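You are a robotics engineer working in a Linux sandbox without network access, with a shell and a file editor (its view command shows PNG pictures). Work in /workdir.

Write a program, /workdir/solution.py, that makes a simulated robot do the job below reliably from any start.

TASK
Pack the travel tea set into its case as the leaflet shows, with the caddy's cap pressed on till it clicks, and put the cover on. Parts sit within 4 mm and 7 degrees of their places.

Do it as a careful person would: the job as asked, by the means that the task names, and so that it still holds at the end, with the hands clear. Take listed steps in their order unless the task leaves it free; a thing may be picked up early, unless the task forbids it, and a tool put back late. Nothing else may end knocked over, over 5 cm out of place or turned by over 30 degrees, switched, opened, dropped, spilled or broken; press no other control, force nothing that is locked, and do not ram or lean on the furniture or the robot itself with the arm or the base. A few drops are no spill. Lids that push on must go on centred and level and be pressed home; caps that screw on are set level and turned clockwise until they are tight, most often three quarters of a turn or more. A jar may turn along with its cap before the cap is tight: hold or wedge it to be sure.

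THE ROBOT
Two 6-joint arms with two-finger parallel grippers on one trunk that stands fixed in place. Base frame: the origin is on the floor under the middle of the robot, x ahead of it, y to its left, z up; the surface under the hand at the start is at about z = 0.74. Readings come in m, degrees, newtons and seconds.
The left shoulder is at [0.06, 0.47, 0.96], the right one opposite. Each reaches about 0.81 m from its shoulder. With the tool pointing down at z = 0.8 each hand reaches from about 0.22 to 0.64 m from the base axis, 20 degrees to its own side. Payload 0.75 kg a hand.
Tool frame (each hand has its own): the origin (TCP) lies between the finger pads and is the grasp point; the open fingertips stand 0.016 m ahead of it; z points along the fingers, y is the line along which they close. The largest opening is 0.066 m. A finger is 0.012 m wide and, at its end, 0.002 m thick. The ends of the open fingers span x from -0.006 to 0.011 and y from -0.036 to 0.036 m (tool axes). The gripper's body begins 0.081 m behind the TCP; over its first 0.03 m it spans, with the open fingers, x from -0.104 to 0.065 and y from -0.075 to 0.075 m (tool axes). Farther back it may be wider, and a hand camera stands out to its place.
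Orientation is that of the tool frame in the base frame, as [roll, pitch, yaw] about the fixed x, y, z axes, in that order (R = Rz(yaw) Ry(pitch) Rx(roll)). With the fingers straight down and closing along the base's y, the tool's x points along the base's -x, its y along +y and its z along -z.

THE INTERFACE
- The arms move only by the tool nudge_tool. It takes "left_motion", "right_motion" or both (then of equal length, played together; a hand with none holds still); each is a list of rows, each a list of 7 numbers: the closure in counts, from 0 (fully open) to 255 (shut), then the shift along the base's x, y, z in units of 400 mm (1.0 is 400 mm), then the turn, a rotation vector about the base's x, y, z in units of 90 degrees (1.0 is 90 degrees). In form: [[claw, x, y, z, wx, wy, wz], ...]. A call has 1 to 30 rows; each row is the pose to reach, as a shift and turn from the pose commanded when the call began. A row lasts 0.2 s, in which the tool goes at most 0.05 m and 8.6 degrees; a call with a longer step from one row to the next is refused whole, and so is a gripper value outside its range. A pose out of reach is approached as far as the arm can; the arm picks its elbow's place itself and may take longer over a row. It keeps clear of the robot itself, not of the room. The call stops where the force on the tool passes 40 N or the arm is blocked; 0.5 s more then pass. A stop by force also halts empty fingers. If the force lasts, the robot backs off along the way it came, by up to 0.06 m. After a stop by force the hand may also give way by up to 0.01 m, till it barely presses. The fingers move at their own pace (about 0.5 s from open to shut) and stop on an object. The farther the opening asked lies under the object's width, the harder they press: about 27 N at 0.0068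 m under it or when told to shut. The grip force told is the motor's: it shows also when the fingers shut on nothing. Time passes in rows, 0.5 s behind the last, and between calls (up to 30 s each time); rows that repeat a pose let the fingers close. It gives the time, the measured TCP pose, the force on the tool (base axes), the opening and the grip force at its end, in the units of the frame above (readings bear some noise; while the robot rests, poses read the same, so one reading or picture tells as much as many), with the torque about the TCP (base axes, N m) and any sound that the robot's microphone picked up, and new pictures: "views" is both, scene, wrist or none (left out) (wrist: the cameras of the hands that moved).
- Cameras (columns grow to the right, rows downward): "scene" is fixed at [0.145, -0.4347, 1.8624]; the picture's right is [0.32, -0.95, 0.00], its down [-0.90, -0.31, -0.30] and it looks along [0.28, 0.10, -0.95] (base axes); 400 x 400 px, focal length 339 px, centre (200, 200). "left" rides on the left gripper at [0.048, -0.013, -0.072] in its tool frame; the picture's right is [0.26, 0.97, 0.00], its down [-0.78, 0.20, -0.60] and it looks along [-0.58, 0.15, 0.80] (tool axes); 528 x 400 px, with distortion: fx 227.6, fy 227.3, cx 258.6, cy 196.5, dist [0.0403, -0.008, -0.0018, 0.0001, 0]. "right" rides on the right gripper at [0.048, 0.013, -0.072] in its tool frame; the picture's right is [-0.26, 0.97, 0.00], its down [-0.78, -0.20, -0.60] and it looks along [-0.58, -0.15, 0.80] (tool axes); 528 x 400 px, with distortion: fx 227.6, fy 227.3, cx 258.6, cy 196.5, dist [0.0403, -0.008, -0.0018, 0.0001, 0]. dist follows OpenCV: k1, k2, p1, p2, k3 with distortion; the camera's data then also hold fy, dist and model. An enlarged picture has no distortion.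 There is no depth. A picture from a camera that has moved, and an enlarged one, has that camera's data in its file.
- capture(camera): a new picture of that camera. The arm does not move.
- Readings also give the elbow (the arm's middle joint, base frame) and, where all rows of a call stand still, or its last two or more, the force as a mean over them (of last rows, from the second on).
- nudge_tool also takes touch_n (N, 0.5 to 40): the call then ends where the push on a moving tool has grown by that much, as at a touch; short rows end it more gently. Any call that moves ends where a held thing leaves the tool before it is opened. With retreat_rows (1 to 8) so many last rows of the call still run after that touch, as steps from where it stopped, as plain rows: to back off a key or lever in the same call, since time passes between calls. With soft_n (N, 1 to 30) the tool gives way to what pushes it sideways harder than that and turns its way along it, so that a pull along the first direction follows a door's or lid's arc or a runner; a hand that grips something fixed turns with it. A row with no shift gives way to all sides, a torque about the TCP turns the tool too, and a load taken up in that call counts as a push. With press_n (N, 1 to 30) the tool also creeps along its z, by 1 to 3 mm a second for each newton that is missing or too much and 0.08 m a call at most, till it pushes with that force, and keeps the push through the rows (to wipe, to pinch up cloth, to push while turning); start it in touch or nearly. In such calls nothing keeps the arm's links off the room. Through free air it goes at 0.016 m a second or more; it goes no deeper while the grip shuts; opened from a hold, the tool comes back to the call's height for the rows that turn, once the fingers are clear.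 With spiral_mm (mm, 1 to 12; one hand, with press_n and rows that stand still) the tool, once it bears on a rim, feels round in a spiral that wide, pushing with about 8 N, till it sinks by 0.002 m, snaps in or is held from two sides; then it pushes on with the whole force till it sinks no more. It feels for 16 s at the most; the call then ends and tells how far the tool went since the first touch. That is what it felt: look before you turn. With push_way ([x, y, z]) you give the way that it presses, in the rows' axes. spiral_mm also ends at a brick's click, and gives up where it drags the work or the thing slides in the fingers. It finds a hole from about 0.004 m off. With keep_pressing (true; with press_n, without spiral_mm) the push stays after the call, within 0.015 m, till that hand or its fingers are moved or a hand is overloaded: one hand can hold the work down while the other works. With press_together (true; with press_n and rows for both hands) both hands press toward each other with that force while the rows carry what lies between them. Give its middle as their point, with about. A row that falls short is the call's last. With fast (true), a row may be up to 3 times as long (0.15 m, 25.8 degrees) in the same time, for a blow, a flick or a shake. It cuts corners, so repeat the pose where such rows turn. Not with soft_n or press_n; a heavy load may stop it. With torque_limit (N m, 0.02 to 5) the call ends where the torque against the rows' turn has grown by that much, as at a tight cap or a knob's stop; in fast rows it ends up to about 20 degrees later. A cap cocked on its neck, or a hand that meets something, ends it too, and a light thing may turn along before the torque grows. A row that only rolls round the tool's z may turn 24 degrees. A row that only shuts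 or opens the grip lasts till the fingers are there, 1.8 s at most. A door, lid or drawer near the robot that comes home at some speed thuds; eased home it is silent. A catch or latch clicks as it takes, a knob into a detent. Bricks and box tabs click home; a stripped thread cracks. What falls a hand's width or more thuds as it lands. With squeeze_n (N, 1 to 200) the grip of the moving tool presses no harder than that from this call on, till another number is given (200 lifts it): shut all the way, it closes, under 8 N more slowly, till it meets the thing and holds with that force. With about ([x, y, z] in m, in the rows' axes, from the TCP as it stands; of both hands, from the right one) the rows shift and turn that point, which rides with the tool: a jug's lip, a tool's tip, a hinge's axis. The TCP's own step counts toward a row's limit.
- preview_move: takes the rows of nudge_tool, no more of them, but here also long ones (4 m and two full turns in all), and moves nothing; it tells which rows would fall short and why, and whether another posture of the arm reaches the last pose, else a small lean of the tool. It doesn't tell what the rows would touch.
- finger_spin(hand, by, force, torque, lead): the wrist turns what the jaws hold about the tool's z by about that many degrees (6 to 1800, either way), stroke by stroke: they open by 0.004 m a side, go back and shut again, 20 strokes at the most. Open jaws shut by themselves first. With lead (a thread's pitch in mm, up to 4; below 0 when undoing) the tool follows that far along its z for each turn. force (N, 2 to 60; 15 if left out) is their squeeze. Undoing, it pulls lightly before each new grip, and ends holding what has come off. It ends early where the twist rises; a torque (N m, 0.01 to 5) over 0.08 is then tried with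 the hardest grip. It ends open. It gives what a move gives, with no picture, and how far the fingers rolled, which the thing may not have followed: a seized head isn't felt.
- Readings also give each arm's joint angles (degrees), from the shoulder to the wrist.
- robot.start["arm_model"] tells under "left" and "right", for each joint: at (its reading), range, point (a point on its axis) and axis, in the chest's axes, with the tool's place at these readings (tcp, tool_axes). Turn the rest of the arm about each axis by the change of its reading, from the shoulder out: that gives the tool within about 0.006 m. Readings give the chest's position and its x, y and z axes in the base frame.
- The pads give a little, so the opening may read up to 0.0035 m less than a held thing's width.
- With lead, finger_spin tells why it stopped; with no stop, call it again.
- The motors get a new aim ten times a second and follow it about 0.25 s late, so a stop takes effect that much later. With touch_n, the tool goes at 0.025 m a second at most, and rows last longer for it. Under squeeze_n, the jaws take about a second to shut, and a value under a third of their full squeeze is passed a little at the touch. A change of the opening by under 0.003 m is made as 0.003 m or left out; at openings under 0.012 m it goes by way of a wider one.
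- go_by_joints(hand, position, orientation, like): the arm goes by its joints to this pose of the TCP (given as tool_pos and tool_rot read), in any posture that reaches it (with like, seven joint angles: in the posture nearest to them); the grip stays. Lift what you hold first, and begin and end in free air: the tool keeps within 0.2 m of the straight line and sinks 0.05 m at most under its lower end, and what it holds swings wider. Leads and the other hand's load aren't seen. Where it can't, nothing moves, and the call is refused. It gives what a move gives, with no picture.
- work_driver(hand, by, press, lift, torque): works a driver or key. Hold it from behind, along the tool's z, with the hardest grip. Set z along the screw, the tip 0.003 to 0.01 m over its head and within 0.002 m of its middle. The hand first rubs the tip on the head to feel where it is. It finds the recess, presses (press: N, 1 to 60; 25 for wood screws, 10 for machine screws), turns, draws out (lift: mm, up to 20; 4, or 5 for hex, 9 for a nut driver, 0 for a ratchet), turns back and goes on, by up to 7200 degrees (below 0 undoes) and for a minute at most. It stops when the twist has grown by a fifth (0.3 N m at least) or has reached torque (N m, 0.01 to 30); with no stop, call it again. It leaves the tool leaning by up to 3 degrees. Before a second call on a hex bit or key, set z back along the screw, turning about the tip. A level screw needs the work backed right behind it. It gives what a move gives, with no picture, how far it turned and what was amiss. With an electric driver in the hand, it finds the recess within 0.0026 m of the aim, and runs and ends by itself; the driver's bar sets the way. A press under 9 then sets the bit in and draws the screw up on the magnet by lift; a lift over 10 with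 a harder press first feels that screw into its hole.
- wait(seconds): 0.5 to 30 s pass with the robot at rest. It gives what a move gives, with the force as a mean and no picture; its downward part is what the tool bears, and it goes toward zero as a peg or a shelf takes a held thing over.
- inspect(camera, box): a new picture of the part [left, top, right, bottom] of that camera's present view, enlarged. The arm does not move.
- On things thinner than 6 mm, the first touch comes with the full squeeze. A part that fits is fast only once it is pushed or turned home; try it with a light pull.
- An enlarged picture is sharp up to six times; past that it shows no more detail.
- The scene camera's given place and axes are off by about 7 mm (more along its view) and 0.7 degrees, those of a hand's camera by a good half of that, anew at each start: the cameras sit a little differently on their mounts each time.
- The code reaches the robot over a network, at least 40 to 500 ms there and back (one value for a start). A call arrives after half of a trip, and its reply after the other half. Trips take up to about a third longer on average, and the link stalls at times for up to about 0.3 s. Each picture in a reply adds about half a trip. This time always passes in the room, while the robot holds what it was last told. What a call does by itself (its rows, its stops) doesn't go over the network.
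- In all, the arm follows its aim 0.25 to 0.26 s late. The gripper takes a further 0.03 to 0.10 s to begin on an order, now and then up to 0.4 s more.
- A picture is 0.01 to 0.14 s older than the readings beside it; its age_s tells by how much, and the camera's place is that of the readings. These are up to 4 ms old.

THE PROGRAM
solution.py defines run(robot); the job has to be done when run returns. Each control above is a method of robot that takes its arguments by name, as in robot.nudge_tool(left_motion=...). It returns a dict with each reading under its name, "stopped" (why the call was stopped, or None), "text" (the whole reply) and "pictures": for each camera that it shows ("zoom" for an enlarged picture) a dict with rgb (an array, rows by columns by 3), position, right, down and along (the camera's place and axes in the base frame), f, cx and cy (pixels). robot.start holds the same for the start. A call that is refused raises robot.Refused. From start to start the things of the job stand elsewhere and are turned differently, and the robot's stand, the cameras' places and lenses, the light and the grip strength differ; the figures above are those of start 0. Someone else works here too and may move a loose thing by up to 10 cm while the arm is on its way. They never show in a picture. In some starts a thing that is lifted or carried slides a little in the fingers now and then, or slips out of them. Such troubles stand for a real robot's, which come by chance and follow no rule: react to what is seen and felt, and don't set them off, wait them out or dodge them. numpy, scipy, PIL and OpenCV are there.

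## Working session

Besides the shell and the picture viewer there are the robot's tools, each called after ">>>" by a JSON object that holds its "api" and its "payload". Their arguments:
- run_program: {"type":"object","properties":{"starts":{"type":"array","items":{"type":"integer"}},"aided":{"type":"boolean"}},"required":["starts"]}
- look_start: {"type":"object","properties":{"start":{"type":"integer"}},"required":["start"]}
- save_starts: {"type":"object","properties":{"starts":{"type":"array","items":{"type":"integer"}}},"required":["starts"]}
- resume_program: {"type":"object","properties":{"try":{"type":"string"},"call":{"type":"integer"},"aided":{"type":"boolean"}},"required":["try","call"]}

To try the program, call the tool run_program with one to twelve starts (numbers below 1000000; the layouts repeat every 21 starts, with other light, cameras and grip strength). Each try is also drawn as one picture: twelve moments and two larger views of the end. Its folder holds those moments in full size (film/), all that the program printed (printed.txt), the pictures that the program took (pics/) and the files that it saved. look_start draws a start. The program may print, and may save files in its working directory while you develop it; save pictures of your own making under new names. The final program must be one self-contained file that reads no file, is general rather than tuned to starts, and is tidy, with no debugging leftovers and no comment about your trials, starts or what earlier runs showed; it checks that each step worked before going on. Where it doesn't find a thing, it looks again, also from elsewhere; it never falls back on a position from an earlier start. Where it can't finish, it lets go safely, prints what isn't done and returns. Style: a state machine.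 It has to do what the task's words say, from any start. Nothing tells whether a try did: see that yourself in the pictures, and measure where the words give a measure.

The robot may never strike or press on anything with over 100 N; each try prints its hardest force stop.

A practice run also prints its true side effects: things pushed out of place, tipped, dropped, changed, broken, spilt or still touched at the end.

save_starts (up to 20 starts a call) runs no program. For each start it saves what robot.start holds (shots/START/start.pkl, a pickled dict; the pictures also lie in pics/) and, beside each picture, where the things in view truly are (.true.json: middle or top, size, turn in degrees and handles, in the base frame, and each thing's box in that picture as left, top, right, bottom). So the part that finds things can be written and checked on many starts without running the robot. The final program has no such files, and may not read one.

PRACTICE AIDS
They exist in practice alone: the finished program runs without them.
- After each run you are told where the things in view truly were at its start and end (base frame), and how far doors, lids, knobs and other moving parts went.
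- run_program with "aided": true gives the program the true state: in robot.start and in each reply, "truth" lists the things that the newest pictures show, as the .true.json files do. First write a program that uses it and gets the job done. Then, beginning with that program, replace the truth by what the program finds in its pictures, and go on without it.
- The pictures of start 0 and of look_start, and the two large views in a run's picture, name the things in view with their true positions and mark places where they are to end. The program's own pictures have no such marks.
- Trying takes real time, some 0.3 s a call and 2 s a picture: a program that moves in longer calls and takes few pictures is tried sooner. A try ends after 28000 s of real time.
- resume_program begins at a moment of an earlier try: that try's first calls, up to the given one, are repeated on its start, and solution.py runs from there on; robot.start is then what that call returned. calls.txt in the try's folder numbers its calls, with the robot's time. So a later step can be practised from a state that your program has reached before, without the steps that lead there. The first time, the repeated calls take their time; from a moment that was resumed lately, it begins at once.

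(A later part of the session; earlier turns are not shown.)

View /workdir/out/m1.png

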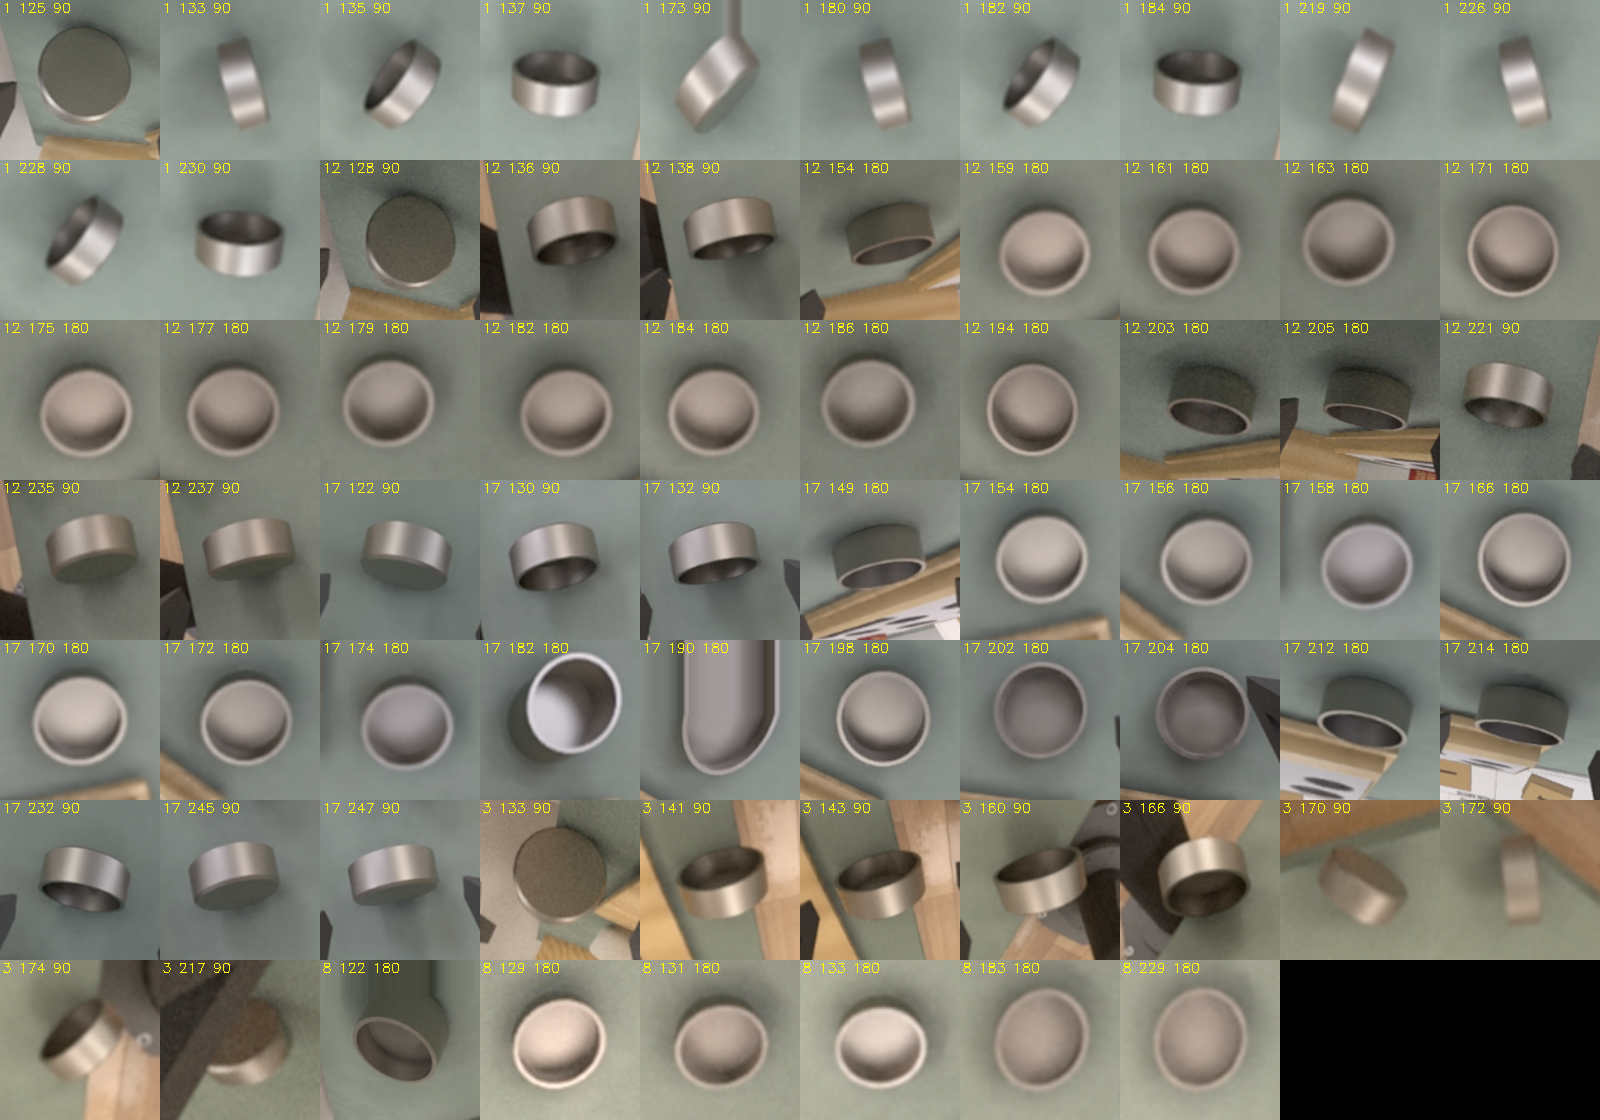

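```bash
cd /workdir && ls && cmp solution.py sol_032.py && echo same && wc -l solution.py src/*.py && cat tools/px.py && cat tools/pv.py | head -60 && ls runs 2>/dev/null | tail; ls | head -100
```

```text
build.py
exp
out
pics
runs
shots
sol_026.py
sol_031.py
sol_032.py
sol_pretidy.py
solution.py
src
src_024
src_025
src_027
src_028
src_031
src_032
src_032_bak
src_pretidy
src_v1
start0
tools
same
  2004 solution.py
   160 src/a_core.py
   309 src/b_shapes.py
   257 src/c_view.py
    69 src/d_map.py
   156 src/e_arm.py
   389 src/f_find.py
   263 src/g_plan.py
   428 src/h_job.py
  4035 total
# px.py RUN "start cx cy yaw [x y z of a point in the case]"...: the last open-handed picture that shows that point near its middle
import sys,glob,os,json; from dev import *
ims=[]
for a in sys.argv[2:]:
    s,*v=a.split(); v=list(map(float,v)); T=pose(turn(2,v[2]*DEG),[v[0]*MM,v[1]*MM,.74]); P=apply(T,np.array(v[3:6] or [97,5,50])*MM)
    fs=sorted(glob.glob(f'/workdir/runs/{sys.argv[1]}_start{s}/pics/*t.png'),key=lambda f:int(os.path.basename(f).split('_')[0])); ok=[]
    for f in fs[:-8]:
        j=json.load(open(f[:-4]+'.json')); c=np.array([j['right'],j['down'],j['along']])@(P-j['position']); uv=c[:2]/c[2]*j['f']+[j['cx'],j['cy']]
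        if 0<c[2]<.22 and abs(uv[0]-264)<170 and 25<uv[1]<170: ok.append(f)
    for f in ok[-1:]:
        im=np.uint8(255*(cv2.imread(f)[...,::-1]/255.)**.7); cv2.putText(im,s+' '+os.path.basename(f)[:-4],(4,16),0,.5,(255,255,0),1); ims.append(im)
save('../out/m1.png',mont(ims,3))
# pv.py RUN starts...: the last picture of the open case (taken before the cover is fetched)
import sys,glob,os; from dev import *
ims=[]
for s in sys.argv[2:]:
    fs=sorted(glob.glob(f'/workdir/runs/{sys.argv[1]}_start{s}/pics/*.png'),key=lambda f:int(os.path.basename(f).split('_')[0]))
    im=cv2.imread(fs[-9])[...,::-1].copy(); im=np.uint8(255*(im/255.)**.7); cv2.putText(im,s+' '+os.path.basename(fs[-9])[:-4],(4,16),0,.5,(255,255,0),1); ims.append(im)
save('../out/m1.png',mont(ims,3))
034_start343
034_start344
035_start1
035_start12
035_start17
035_start19
035_start3
035_start336
035_start5
035_start8
build.py
exp
out
pics
runs
shots
sol_026.py
sol_031.py
sol_032.py
sol_pretidy.py
solution.py
src
src_024
src_025
src_027
src_028
src_031
src_032
src_032_bak
src_pretidy
src_v1
start0
tools
```

```bash
cd /workdir && cat src/a_core.py src/b_shapes.py
```

```text
"""Pack the travel tea set into its case in the leaflet's order and put the cover on.

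The hand cameras fit the edges of known shapes. The same fits calibrate both arms, so that
things can be set down to about a millimetre. A state machine (see Job) takes each part from
where it lies to its place, by way of a free spot on the table where one arm cannot do both.
"""
import collections
import copy
import dataclasses
import functools
import itertools

import cv2
import numpy as np
from scipy.linalg import block_diag
from scipy.spatial import ConvexHull
from scipy.spatial.transform import Rotation

MM = 1e-3
DEG = np.pi / 180
UP = np.array([0.0, 0.0, 1.0])
HANDS = ("left", "right")
inv = np.linalg.inv
norm = np.linalg.norm


# ---------------------------------------------------------------- poses

def pose(rotation=None, position=(0.0, 0.0, 0.0)):
    """A 4 x 4 pose, or a stack of them."""
    rotation = np.eye(3) if rotation is None else np.asarray(rotation)
    position = np.asarray(position, float)
    T = np.zeros(np.broadcast_shapes(rotation.shape[:-2], position.shape[:-1]) + (4, 4))
    T[..., :3, :3], T[..., :3, 3], T[..., 3, 3] = rotation, position, 1.0
    return T


def turn(axis, angle):
    """Rotation about the x, y or z axis (0, 1, 2) by an angle or an array of angles."""
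    c, s = np.cos(angle), np.sin(angle)
    i, j = (axis + 1) % 3, (axis + 2) % 3
    R = np.zeros(np.shape(angle) + (3, 3))
    R[..., axis, axis], R[..., i, i], R[..., j, j], R[..., j, i], R[..., i, j] = 1.0, c, c, s, -s
    return R


def exp6(x):
    """The pose for a shift and a rotation vector."""
    return pose(Rotation.from_rotvec(x[..., 3:]).as_matrix(), x[..., :3])


def log6(T):
    """The shift and the rotation vector of a pose."""
    return np.r_[T[:3, 3], Rotation.from_matrix(T[:3, :3]).as_rotvec()]


def apply(T, points):
    """Points carried by a pose, or by each of a stack of poses."""
    return points @ np.swapaxes(T[..., :3, :3], -1, -2) + (T[..., None, :3, 3] if T.ndim > 2 else T[:3, 3])


def shifted(T, by):
    T = T.copy()
    T[..., :3, 3] += by
    return T


def unit(v):
    return v / (norm(v, axis=-1, keepdims=True) + 1e-12)


def capped(v, length):
    return unit(v) * min(norm(v), length)


def heading(T):
    return np.arctan2(T[1, 0], T[0, 0])


def lean(T):
    """Angle between a pose's z axis and the vertical."""
    return np.arccos(np.clip(T[..., 2, 2], -1.0, 1.0))


def levelled(T):
    """The pose after the smallest turn that sets its z axis upright."""
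    axis = np.cross(T[:3, 2], UP)
    axis = unit(axis) if norm(axis) > 1e-9 else T[:3, 0]
    return pose(Rotation.from_rotvec(axis * lean(T)).as_matrix() @ T[:3, :3], T[:3, 3])


def pointing(azimuth, tilt=0.0, roll=0.0):
    """Tool rotation with the fingers leaning from straight down toward an azimuth."""
    return turn(2, azimuth) @ turn(1, np.pi - tilt) @ turn(2, roll)


def between(A, B, count):
    """Poses on the straight way from A to B, A left out."""
    share = np.arange(1, count + 1)[:, None] / count
    rotvec = Rotation.from_matrix(B[:3, :3] @ A[:3, :3].T).as_rotvec()
    return pose(Rotation.from_rotvec(share * rotvec).as_matrix() @ A[:3, :3],
                A[:3, 3] + share * (B[:3, 3] - A[:3, 3]))


def spread(shift, tilt, spin=None, rise=None):
    """Standard deviations of a pose in its own axes, from millimetres and degrees."""
    return np.array([shift * MM, shift * MM, (shift if rise is None else rise) * MM,
                     tilt * DEG, tilt * DEG, (tilt if spin is None else spin) * DEG])


def twists(axes, points, T):
    """How a pose moves, in its own axes, when turned about each of some axes."""
    return np.c_[np.cross(axes, T[:3, 3] - points) @ T[:3, :3], axes @ T[:3, :3]].T


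def frame_twists(frame, T):
    """How a pose moves, in its own axes, when shifted along and turned about a frame's axes."""
    slides = np.r_[T[:3, :3].T @ frame[:3, :3], np.zeros((3, 3))]
    return np.c_[slides, twists(frame[:3, :3].T, frame[:3, 3], T)]


# ---------------------------------------------------------------- arm kinematics

UPPER_ARM, FOREARM, HAND_LENGTH, ELBOW_SET = 0.30594, 0.3, 0.1997, np.arctan2(0.06, 0.3)
REACH = 0.6  # from the shoulder to the wrist
# Plans keep within these joint angles; corrections may pass them by the slack.
JOINT_LOW = np.array([-110, -70, 27.3, -110, 14, -168]) * DEG
JOINT_HIGH = np.array([110, 71.2, 160, 110, 120, 168]) * DEG
JOINT_SLACK = np.array([5, 5, 6.5, 10, 6, 6]) * DEG


def chain(base, q):
    """Tool pose, joint axes and points on them for waist, shoulder, elbow and three wrist angles."""
    q = np.moveaxis(np.asarray(q), -1, 0)
    shoulder, waist = base[:3, 3], base[:3, :3] @ turn(2, q[0])
    elbow = shoulder + UPPER_ARM * (waist @ turn(1, q[1] + ELBOW_SET))[..., 2]
    forearm = waist @ turn(1, q[1] + q[2])
    wrist = elbow + FOREARM * forearm[..., 2]
    rolled = forearm @ turn(2, q[3])
    R = rolled @ turn(1, q[4]) @ turn(2, q[5])
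    axes = [waist[..., 2], waist[..., 1], waist[..., 1], forearm[..., 2], rolled[..., 1], R[..., 2]]
    points = [shoulder + 0 * elbow, shoulder + 0 * elbow, elbow, wrist, wrist, wrist]
    return pose(R, wrist + HAND_LENGTH * R[..., 2]), np.stack(axes, -2), np.stack(points, -2)


def joints(base, T):
    """Elbow-up joint angles for tool poses; a pose out of reach gives a straight elbow."""
    T = inv(base) @ T
    R = T[..., :3, :3]
    d = T[..., :3, 3] - HAND_LENGTH * R[..., 2]
    far = norm(d, axis=-1)
    waist = np.arctan2(d[..., 1], d[..., 0])
    bend = np.arccos(np.clip((far ** 2 - UPPER_ARM ** 2 - FOREARM ** 2) / (2 * UPPER_ARM * FOREARM), -1, 1))
    upper = (np.arctan2(norm(d[..., :2], axis=-1), d[..., 2])
             - np.arctan2(FOREARM * np.sin(bend), UPPER_ARM + FOREARM * np.cos(bend)))
    M = np.swapaxes(turn(2, waist) @ turn(1, upper + bend), -1, -2) @ R
    return np.stack([waist, upper - ELBOW_SET, bend + ELBOW_SET, np.arctan2(M[..., 1, 2], M[..., 0, 2]),
                     np.arccos(np.clip(M[..., 2, 2], -1, 1)), np.arctan2(M[..., 2, 1], -M[..., 2, 0])], -1)


# ---------------------------------------------------------------- shapes (given in millimetres)

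class Convex:
    """A convex solid: the hull of 3-D corners, or an (r, z) profile turned about the z axis."""

    def __init__(self, corners):
        corners = np.array(corners, float) * MM
        self.round = corners.shape[1] == 2
        if self.round:
            a = np.arange(64) * np.pi / 32
            r, z = corners[:, :1], corners[:, 1:]
            self.points = np.stack([r * np.cos(a), r * np.sin(a), z + 0 * a], -1).reshape(-1, 3)
            corners = np.r_[corners, corners * [-1, 1]]
        else:
            self.points = corners
        planes = np.unique(ConvexHull(corners).equations.round(7), axis=0)
        self.planes = planes[planes[:, 0] >= 0] if self.round else planes

    def gap(self, P):
        """Distance of points from the surface, negative inside."""
        if self.round:
            P = np.stack([np.hypot(P[..., 0], P[..., 1]), P[..., 2]], -1)
        return (P @ self.planes[:, :-1].T + self.planes[:, -1]).max(-1)

    def outline(self, eye, count):
        """Points and tangents of the silhouette as seen from an eye."""
        rays = self.points - eye
        along = unit(rays.mean(0))
        across = unit(np.cross(along, [0.31, 0.57, 0.76]))
        flat = rays @ np.stack([across, np.cross(along, across)], 1) / np.maximum(rays @ along, MM)[:, None]
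        ring = cv2.convexHull((flat * 1000).astype(np.float32), returnPoints=False)[:, 0]
        ring = np.r_[ring, ring[0]]
        length = np.r_[0, np.cumsum(norm(np.diff(flat[ring], axis=0), axis=1))]
        at = (np.arange(count) + 0.5) / count * length[-1]
        i = np.searchsorted(length, at) - 1
        a, b = self.points[ring[i]], self.points[ring[i + 1]]
        return a + ((at - length[i]) / (length[i + 1] - length[i]))[:, None] * (b - a), unit(b - a)


def box(x, y, z):
    return Convex(list(itertools.product(x, y, z)))


def circle(r, z, count=40, centre=(0, 0), ridge=0.0):
    """Edge samples: point, tangent, and the half width of a bright band
    (0 for a plain edge, below 0 for one that is brighter on its right)."""
    a = (np.arange(count) + 0.5) * 2 * np.pi / count
    c, s, o = np.cos(a), np.sin(a), np.zeros(count)
    return np.stack([(centre[0] + r * c) * MM, (centre[1] + r * s) * MM, o + z * MM, -s, c, o, o + ridge * MM], 1)


def lip(edges, eye):
    """Edges with each bright band, taken as a round lip, given by its silhouettes from an eye."""
    bands = np.concatenate([edges[edges[:, 6] > 0] * [1, 1, 1, way, way, way, 1] for way in (-1, 1)])
    across = unit(np.cross(bands[:, 3:6], bands[:, :3] - eye))
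    shown = across[:, 2] > np.where((across * bands[:, :3])[:, :2].sum(1) > 0, -0.2, 0.15)
    bands = np.c_[bands[:, :3] + bands[:, 6:] * across, bands[:, 3:6], -bands[:, 6]]
    return np.r_[edges[edges[:, 6] <= 0], bands[shown]]


def signed(edges, way):
    """The edges of an outline that is brighter outside (way 1) or inside (way -1), seen from above."""
    return edges * [1, 1, 1, way, way, way, 0] - [0, 0, 0, 0, 0, 0, MM]


def line(a, b, step=6.0):
    """Edge samples from one point to another."""
    a, b = np.array(a, float), np.array(b, float)
    count = max(2, int(norm(b - a) / step))
    share = (np.arange(count)[:, None] + 0.5) / count
    return np.c_[(a + share * (b - a)) * MM, np.tile(np.r_[unit(b - a), 0.0], (count, 1))]


def rectangle(x, y, z, step=6.0, centre=(0, 0), corner=0.0):
    """The sides of a rectangle, but for some length at each corner."""
    ends = np.array([(centre[0] + i * x, centre[1] + j * y, z) for i, j in ((-1, -1), (1, -1), (1, 1), (-1, 1))])
    return np.concatenate([line(a + corner * unit(b - a), b - corner * unit(b - a), step)
                           for a, b in zip(np.roll(ends, 1, 0), ends)])


def band(r, z, out, up, *paints, count=16, centre=(0, 0)):
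    """A colour patch: points on a circle, their normals, and the paints that they may show."""
    rows = circle(r, z, count, centre)
    return rows[:, :3], unit(np.c_[out * rows[:, 4], -out * rows[:, 3], np.full(count, up)]), paints


def spots(points, *paints, normal=UP):
    """A colour patch of single points."""
    points = np.array(list(points), float) * MM
    return points, np.tile(normal, (len(points), 1)), paints


def frame(x, y, z, *paints, step=40.0, out=0.0):
    """A colour patch along a rectangle."""
    rows = rectangle(x, y, z, step)
    return rows[:, :3], unit(np.c_[out * rows[:, 4], -out * rows[:, 3], np.ones(len(rows))]), paints


class Shape:
    """Convex pieces, the edges drawn on them, the silhouettes that are edges too (piece, samples,
    lowest and highest z), and the colour patches. Seen from close by, or fallen over, a thing may
    show finer edges, and the paint under its foot. A hollow thing hides its own edges only behind its walls."""

    def __init__(self, pieces, edges=(), outlines=(), patches=(), fine=None, walls=None, sole=None):
        self.pieces, self.patches, self.round, self.contents = pieces, patches, pieces[0].round, []
        self.sole = [band(12, 0, 0, -1, sole, count=8)] if sole else []
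        self.walls = Shape(walls) if walls else self
        self.points = np.concatenate([piece.points for piece in pieces])
        self.outlines = [(pieces[i], *rest) for i, *rest in outlines]
        self.edges = np.concatenate(edges) if edges else np.zeros((0, 7))
        self.fine = np.concatenate(fine) if fine else self.edges
        low, high = self.points.min(0), self.points.max(0)
        self.middle, self.height = (low + high) / 2, high[2]
        self.corners = np.array([self.middle] + list(itertools.product(*zip(low, high))))
        self.size = norm(self.points - self.middle, axis=1).max()
        self.radius = norm(self.points[:, :2], axis=1).max()

    def gap(self, P):
        return np.min([piece.gap(P) for piece in self.pieces], axis=0)


# A colour is log green, log red less that, and log blue less that, all against the fingers' grey.
# A paint is a mean colour and its standard deviations.
TINTS = np.float32([[0, 1, 0], [1, -1, -1], [0, 0, 1]])
PAINTS = {name: np.float32(values) for name, values in {
    "table": (1.0, -0.12, -0.07, 0.22, 0.025, 0.025), "wood": (1.35, 0.165, -0.32, 0.17, 0.035, 0.065),
    "foam": (1.1, 0.03, -0.01, 0.15, 0.02, 0.02), "paper": (1.58, 0.0, 0.0, 0.14, 0.025, 0.025),
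    "wicker": (1.05, 0.2, -0.33, 0.22, 0.045, 0.07), "cloth": (0.7, 0.25, -0.1, 0.36, 0.27, 0.2),
    "handle": (0.6, 0.2, -0.1, 0.29, 0.06, 0.055), "rim": (1.46, 0.02, -0.085, 0.15, 0.035, 0.035),
    "green": (1.04, -0.06, -0.24, 0.12, 0.04, 0.04), "green inside": (0.92, -0.15, -0.15, 0.16, 0.025, 0.025),
    "blue": (0.42, -0.06, 0.21, 0.17, 0.08, 0.08), "blue inside": (0.9, -0.05, 0.025, 0.15, 0.015, 0.02),
    "white": (1.08, 0.04, -0.09, 0.14, 0.055, 0.05), "white inside": (0.95, 0.0, -0.018, 0.16, 0.015, 0.02),
    "black": (0.0, 0.19, -0.3, 0.22, 0.04, 0.06), "black inside": (-0.35, 0.2, -0.18, 0.25, 0.075, 0.09),
    "clay": (0.2, 0.56, -0.29, 0.12, 0.04, 0.04), "clay inside": (-0.4, 0.51, -0.17, 0.22, 0.1, 0.075),
    "cream": (1.19, 0.085, -0.21, 0.12, 0.025, 0.03), "cream inside": (0.68, 0.05, -0.175, 0.24, 0.022, 0.045),
    "foil": (1.25, 0.1, -0.4, 0.29, 0.055, 0.13), "label": (0.1, 0.85, -0.28, 0.2, 0.13, 0.075),
    "tin": (1.45, 0.0, -0.025, 0.24, 0.03, 0.032), "tin side": (0.58, 0.16, -0.3, 0.15, 0.1, 0.1),
    "steel": (1.5, -0.025, 0.025, 0.32, 0.03, 0.035), "steel inside": (0.92, -0.03, 0.055, 0.25, 0.016, 0.02),
    "mesh": (0.72, 0.08, -0.2, 0.16, 0.1, 0.09), "lid": (0.87, 0.335, -0.09, 0.12, 0.04, 0.04),
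    "scoop": (0.56, 0.28, -0.33, 0.18, 0.05, 0.11), "mesh lit": (1.0, -0.03, 0.0, 0.42, 0.07, 0.09),
    "dull foil": (0.72, 0.125, -0.48, 0.2, 0.04, 0.07), "glare": (1.85, -0.04, 0.0, 0.16, 0.04, 0.06),
    "bare clay": (0.75, 0.4, -0.25, 0.3, 0.07, 0.06), "steel lit": (1.2, -0.03, 0.03, 0.55, 0.045, 0.055),
}.items()}
# A side that is turned upward catches more light.
LIT = np.float32([0.25, 0, 0, 0.15, 0.01, 0.01])
PAINTS = {name + " lit": values + LIT for name, values in PAINTS.items()} | PAINTS
GROUND = ("table", "wood", "foam")


def vessel(profile, rim, thick, inside, outside, sole=None):
    """An open pot with a round lip, which is centred level with its profile's last point."""
    top, wide = profile[-1][1], max(r for r, _ in profile)
    return Shape([Convex(profile)], [circle(rim + 0.2, top + 0.4, 56, ridge=1.6)], [(0, 64, 3.0, top - 3.0)],
                 [band(0.6 * rim, top, 0, 1, inside, count=8), band(rim, top + 0.4, 0, 1, "rim"),
                  band(wide - 1, np.tile([0.35, 0.55, 0.75], 10) * top, 1, -0.2, outside, count=30),
                  band(wide + 8, 0, 1, 0.3, *GROUND)], fine=[circle(rim, top, 56, ridge=thick)], sole=sole)


def cup(inside, outside):
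    return vessel([(14, 0), (18.45, 4.5), (20.75, 9), (22, 15), (23.6, 33)], 21.85, 1.05, inside, outside)


def scoop():
    """A trough with open ends. Its sections are (y, z) points of one half."""
    def trough(section, *sides):
        return Convex([(x, side * y, z) for x in (-53, 53) for side in sides for y, z in section])

    hull = [(0, 0), (4, 0.6), (8, 2.7), (10.4, 7), (10.9, 11), (10.9, 14.3)]
    bed = [(0, 0), (4, 0.6), (8, 2.7), (6.5, 5.5), (0, 2.7)]
    wall = [(8, 2.7), (10.9, 9), (10.9, 14.3), (8.05, 14.3), (6.5, 5.5)]
    end = [((0, 2.7), (3.3, 3.1)), ((3.3, 3.1), (6.5, 5.5)), ((6.5, 5.5), (8.05, 11)), ((8.05, 14.3), (10.9, 14.3))]
    edges = [line((-52, y, 14.3), (52, y, 14.3), 4) for y in (-10.9, -8.05, 8.05, 10.9)]
    edges += [line((x, side * a[0], a[1]), (x, side * b[0], b[1]), 1.2)
              for x in (-53, 53) for side in (-1, 1) for a, b in end]
    patches = [spots(itertools.product(range(-30, 31, 12), (-5, 5), [8]), "scoop"),
               spots(itertools.product((-47, 47), (-5, 0, 5), [6]), "scoop"),
               frame(62, 21, 4, *GROUND, step=14, out=0.5)]
    return Shape([trough(hull, -1, 1)], edges, [(0, 90, -1, 13.8)], patches,
                 walls=[trough(part, side) for side in (-1, 1) for part in (bed, wall)])


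def leaflet():
    """A folded card that stands like a tent, with its face toward -x."""
    def face(places):
        return spots([(-96.5 + 0.364 * z, y, z) for y, z in places], "paper", normal=(-0.94, 0, 0.34))

    beside = [(-108, y, 0) for y in range(-200, 201, 25)] + [(x, y, 0) for x in (-90, -70) for y in (-230, 230)]
    patches = [face(itertools.product(range(-195, 196, 30), (8, 50))),
               face(itertools.product((-200, 200), range(20, 200, 30))), spots(beside, "table")]
    tent = Convex([(x, y, z) for y in (-210, 210) for x, z in ((-96.5, 0), (96.5, 0), (0, 265))])
    return Shape([tent], patches=patches)


PARTS = {
    "scoop": scoop(),
    "green cup": cup("green inside", "green"),
    "blue cup": cup("blue inside", "blue"),
    "white cup": cup("white inside", "white"),
    "black cup": cup("black inside", "black"),
    "pot": vessel([(21, 0), (27.7, 6), (29.55, 11), (30, 17), (29.75, 30), (28.45, 44.9)],
                  26.95, 1.05, "clay inside", "clay", "bare clay"),
    "pitcher": vessel([(19, 0), (24.6, 6), (26.45, 11), (27.05, 17), (26.35, 35), (24.95, 59.1)],
                      23.8, 1.2, "cream inside", "cream"),
    "caddy": Shape(
        [Convex([(21.55, 0), (22.55, 1), (22.55, 50), (21.55, 51)]), Convex([(20.1, 51), (20.1, 61.5), (18.8, 62.4)])],
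        [circle(18.8, 62.4), circle(22.55, 43.5), circle(22.55, 7.5)], [(0, 56, -1, 49), (1, 40, 54, 62)],
        [band(12, 63, 0, 1, "foil", "dull foil", "glare"), band(22.5, 36, 1, 0, "label"), band(22.5, 14, 1, 0, "label"),
         band(31, 0, 1, 0.3, *GROUND)], sole="steel lit"),
    "cap": Shape(
        [Convex([(22.7, -0.3), (22.7, 14.35), (21.25, 16)])], [circle(21.25, 16, 56)], [(0, 56, -1, 13.8)],
        [band(18, 16, 0, 1, "tin"), band(8, 16, 0, 1, "tin", count=6), band(23, 7, 1, 0, "tin side"),
         band(31, 0, 1, 0.6, *GROUND)],
        fine=[circle(21.25, 16, 56), circle(22.7, 14.35, 56), circle(22.7, -0.3, 44)], sole="steel lit"),
    "infuser": Shape(
        [Convex([(26.9, 25.3), (26.9, 36.6)]), Convex([(21, 0), (23.1, 2), (23.1, 25.3)])],
        [circle(26.9, 36.6, 56), circle(23.5, 36.6, 56)], [(0, 56, 24, 35.5), (1, 48, -1, 24)],
        [band(14, 37, 0, 1, "steel inside", count=8), band(25, 37, 0, 1, "steel"), band(23, 14, 1, -0.4, "mesh"),
         band(34, 0, 1, 0.3, *GROUND)], sole="steel lit"),
    "lid": Shape(
        [Convex([(27.3, 7), (27.1, 9.2), (18, 12), (7, 14)]), Convex([(7.9, 13), (6.9, 25), (6.7, 26.8)]),
         Convex([(21, 0), (21, 7)])],
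        [circle(27.1, 9.2, 60)], [(0, 72, 0, 30)],
        [band(23, 10, 0, 1, "lid"), band(12, 13, 0, 1, "lid", count=8), band(36, 2, 1, 0.8, *GROUND)],
        fine=[circle(27.1, 9.2, 60), circle(6.7, 26.8, 20)]),
}
CUPS, TALL = ("green cup", "blue cup", "white cup", "black cup"), ("pot", "pitcher", "caddy")

# The case as the leaflet shows it: heights of its foam and its floor, and x, y and radius of each pocket.
FOAM, FLOOR = 25.0, 10.0
POCKETS = {"green cup": (-102, -23.8, 23.3), "blue cup": (-34, -23.8, 23.3), "white cup": (34, -23.8, 23.3),
           "black cup": (102, -23.8, 23.3), "pot": (-88, 47, 31.45), "pitcher": (5, 47, 28.5), "caddy": (92, 47, 23.95)}
SLOT = (0, -71.5)
CASE = Shape(
    [box((-138.5, 138.5), (-93.5, 93.5), (0, FOAM)), box((-146, 146), (-101, 101), (0, FLOOR))],
    [circle(r, FOAM, 32, (x, y)) for x, y, r in POCKETS.values()]
    + [rectangle(54.55, 12.85, FOAM, centre=SLOT), signed(rectangle(134.9, 89.8, FOAM + 1.1), 1)], [],
    [spots(itertools.product(range(-120, 121, 60), (-70, 8), [FOAM]), "foam"), frame(124, 82, FOAM, "foam"),
     spots([(x + i, y + j, FLOOR + 1) for x, y, _ in map(POCKETS.get, TALL)
            for i, j in ((-7, 0), (7, 0), (0, 7), (0, -7))], "wood"),
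     frame(166, 121, 0, "table", "wood", out=0.5)])
COVER = Shape(
    [box((-144.1, 144.1), (-99.2, 99.2), (0, 86.8)), box((-54.2, 54.2), (-7.7, 7.7), (107, 118)),
     box((-46, 46), (-5, 5), (86.8, 107))],
    [rectangle(144.1, 99.2, 86.8, 8)], [(0, 150, -1, 86), (1, 60, 100, 130)],
    [frame(130, 85, 87, "wood", step=70), spots([(x, 0, 116) for x in range(-36, 37, 12)], "handle"),
     frame(165, 120, 0, "table", out=3.0), frame(80, 50, 87, "wood")])
BOARD = Shape(
    [box((-140, 140), (-160, 160), (0, 8))], [signed(rectangle(140, 160, 8), -1)], [],
    [frame(128, 148, 8, "wood"), frame(154, 174, 0, "table", out=0.3)])
BASKET = Shape(
    [Convex([(i * x, j * y, z) for i in (-1, 1) for j in (-1, 1) for x, y, z in ((200, 135, 0), (205, 140, 77))]),
     Convex([(i * x, j * y, z) for i in (-1, 1) for j in (-1, 1) for x, y, z in ((195, 130, 77), (170, 60, 138))])],
    [signed(rectangle(205, 140, 75, 8, corner=20), -1)], [],
    [frame(199, 134, 72, "wicker"), frame(175, 110, 40, "wicker", "cloth"), frame(222, 157, 0, "table", out=2.0)],
    walls=[box((-150, 150), (-60, 60), (0, 100))])
LEAFLET = leaflet()

# Where each thing belongs: on what, at which place in that, and how far it has to go in.
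SEATS = {"scoop": ("case", (*SLOT, 20.5), 5.5),
         **{name: ("case", (x, y, FLOOR), 16) for name, (x, y, _) in POCKETS.items()},
         "cap": ("caddy", (0, 0, 52.5), 10), "infuser": ("pot", (0, 0, 19.5), 26.5), "lid": ("infuser", (0, 0, 30), 7),
         "cover": ("case", (0, 0, FLOOR), 17)}
NESTED = ("infuser", "lid")

# A finger in the tool frame: the x of its middle, the z of its tip, and the corners of its blade and its flange.
PAD_X, TIP = 2.4, 17.0
BLADE = ((5.1, 0, TIP), (5.1, 2.5, TIP), (13.5, 17.5, -21), (27, 6, -47), (19, 25, -47), (22, 8, -75), (20, 27, -75))
FLANGE = ((11.5, -29.5), (16, -37), (17, -47), (17, -70))


def fingers(width):
    """Both fingers of a gripper that is open by a width (m), in the tool frame."""
    def corner(x, y, z):
        return PAD_X + x, side * (width / MM / 2 + y), z

    pieces, edges = [], []
    for side in (-1, 1):
        pieces.append(Convex([corner(s * x, y, z) for s in (-1, 1) for x, y, z in BLADE]))
        pieces.append(Convex([corner(s * x, y, z) for s in (-1, 1) for y in (18, 37.5) for x, z in FLANGE]))
        edges += [line(corner(4, 0, TIP), corner(-4, 0, TIP), 1.0),
                  line(corner(5.1, 2.5, TIP), corner(13.45, 17.5, -21), 2.5),
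                  line(corner(-5.1, 0, TIP), corner(-24.85, 5.5, -41), 3.5)]
    return Shape(pieces, edges)


class Body:
    """A thing in the room."""

    def __init__(self, name, shape, T):
        self.name, self.shape, self.T = name, shape, T

    @property
    def middle(self):
        return apply(self.T, self.shape.middle)

    def gap(self, P):
        return self.shape.gap(apply(inv(self.T), P))


def filled(places):
    """The case with parts at places in it: their edges count as its own, their colours stand for its pockets'."""
    shape = copy.copy(CASE)
    shape.contents = [Body(name, PARTS[name], T) for name, T in places.items() if name in PARTS]
    tops = [(apply(body.T, points), normals, paints) for body in shape.contents if body.name in ("scoop", *CUPS)
            for points, normals, paints in body.shape.patches[:1]]
    shape.patches = CASE.patches[:2] + tops + CASE.patches[3:]
    return shape
```

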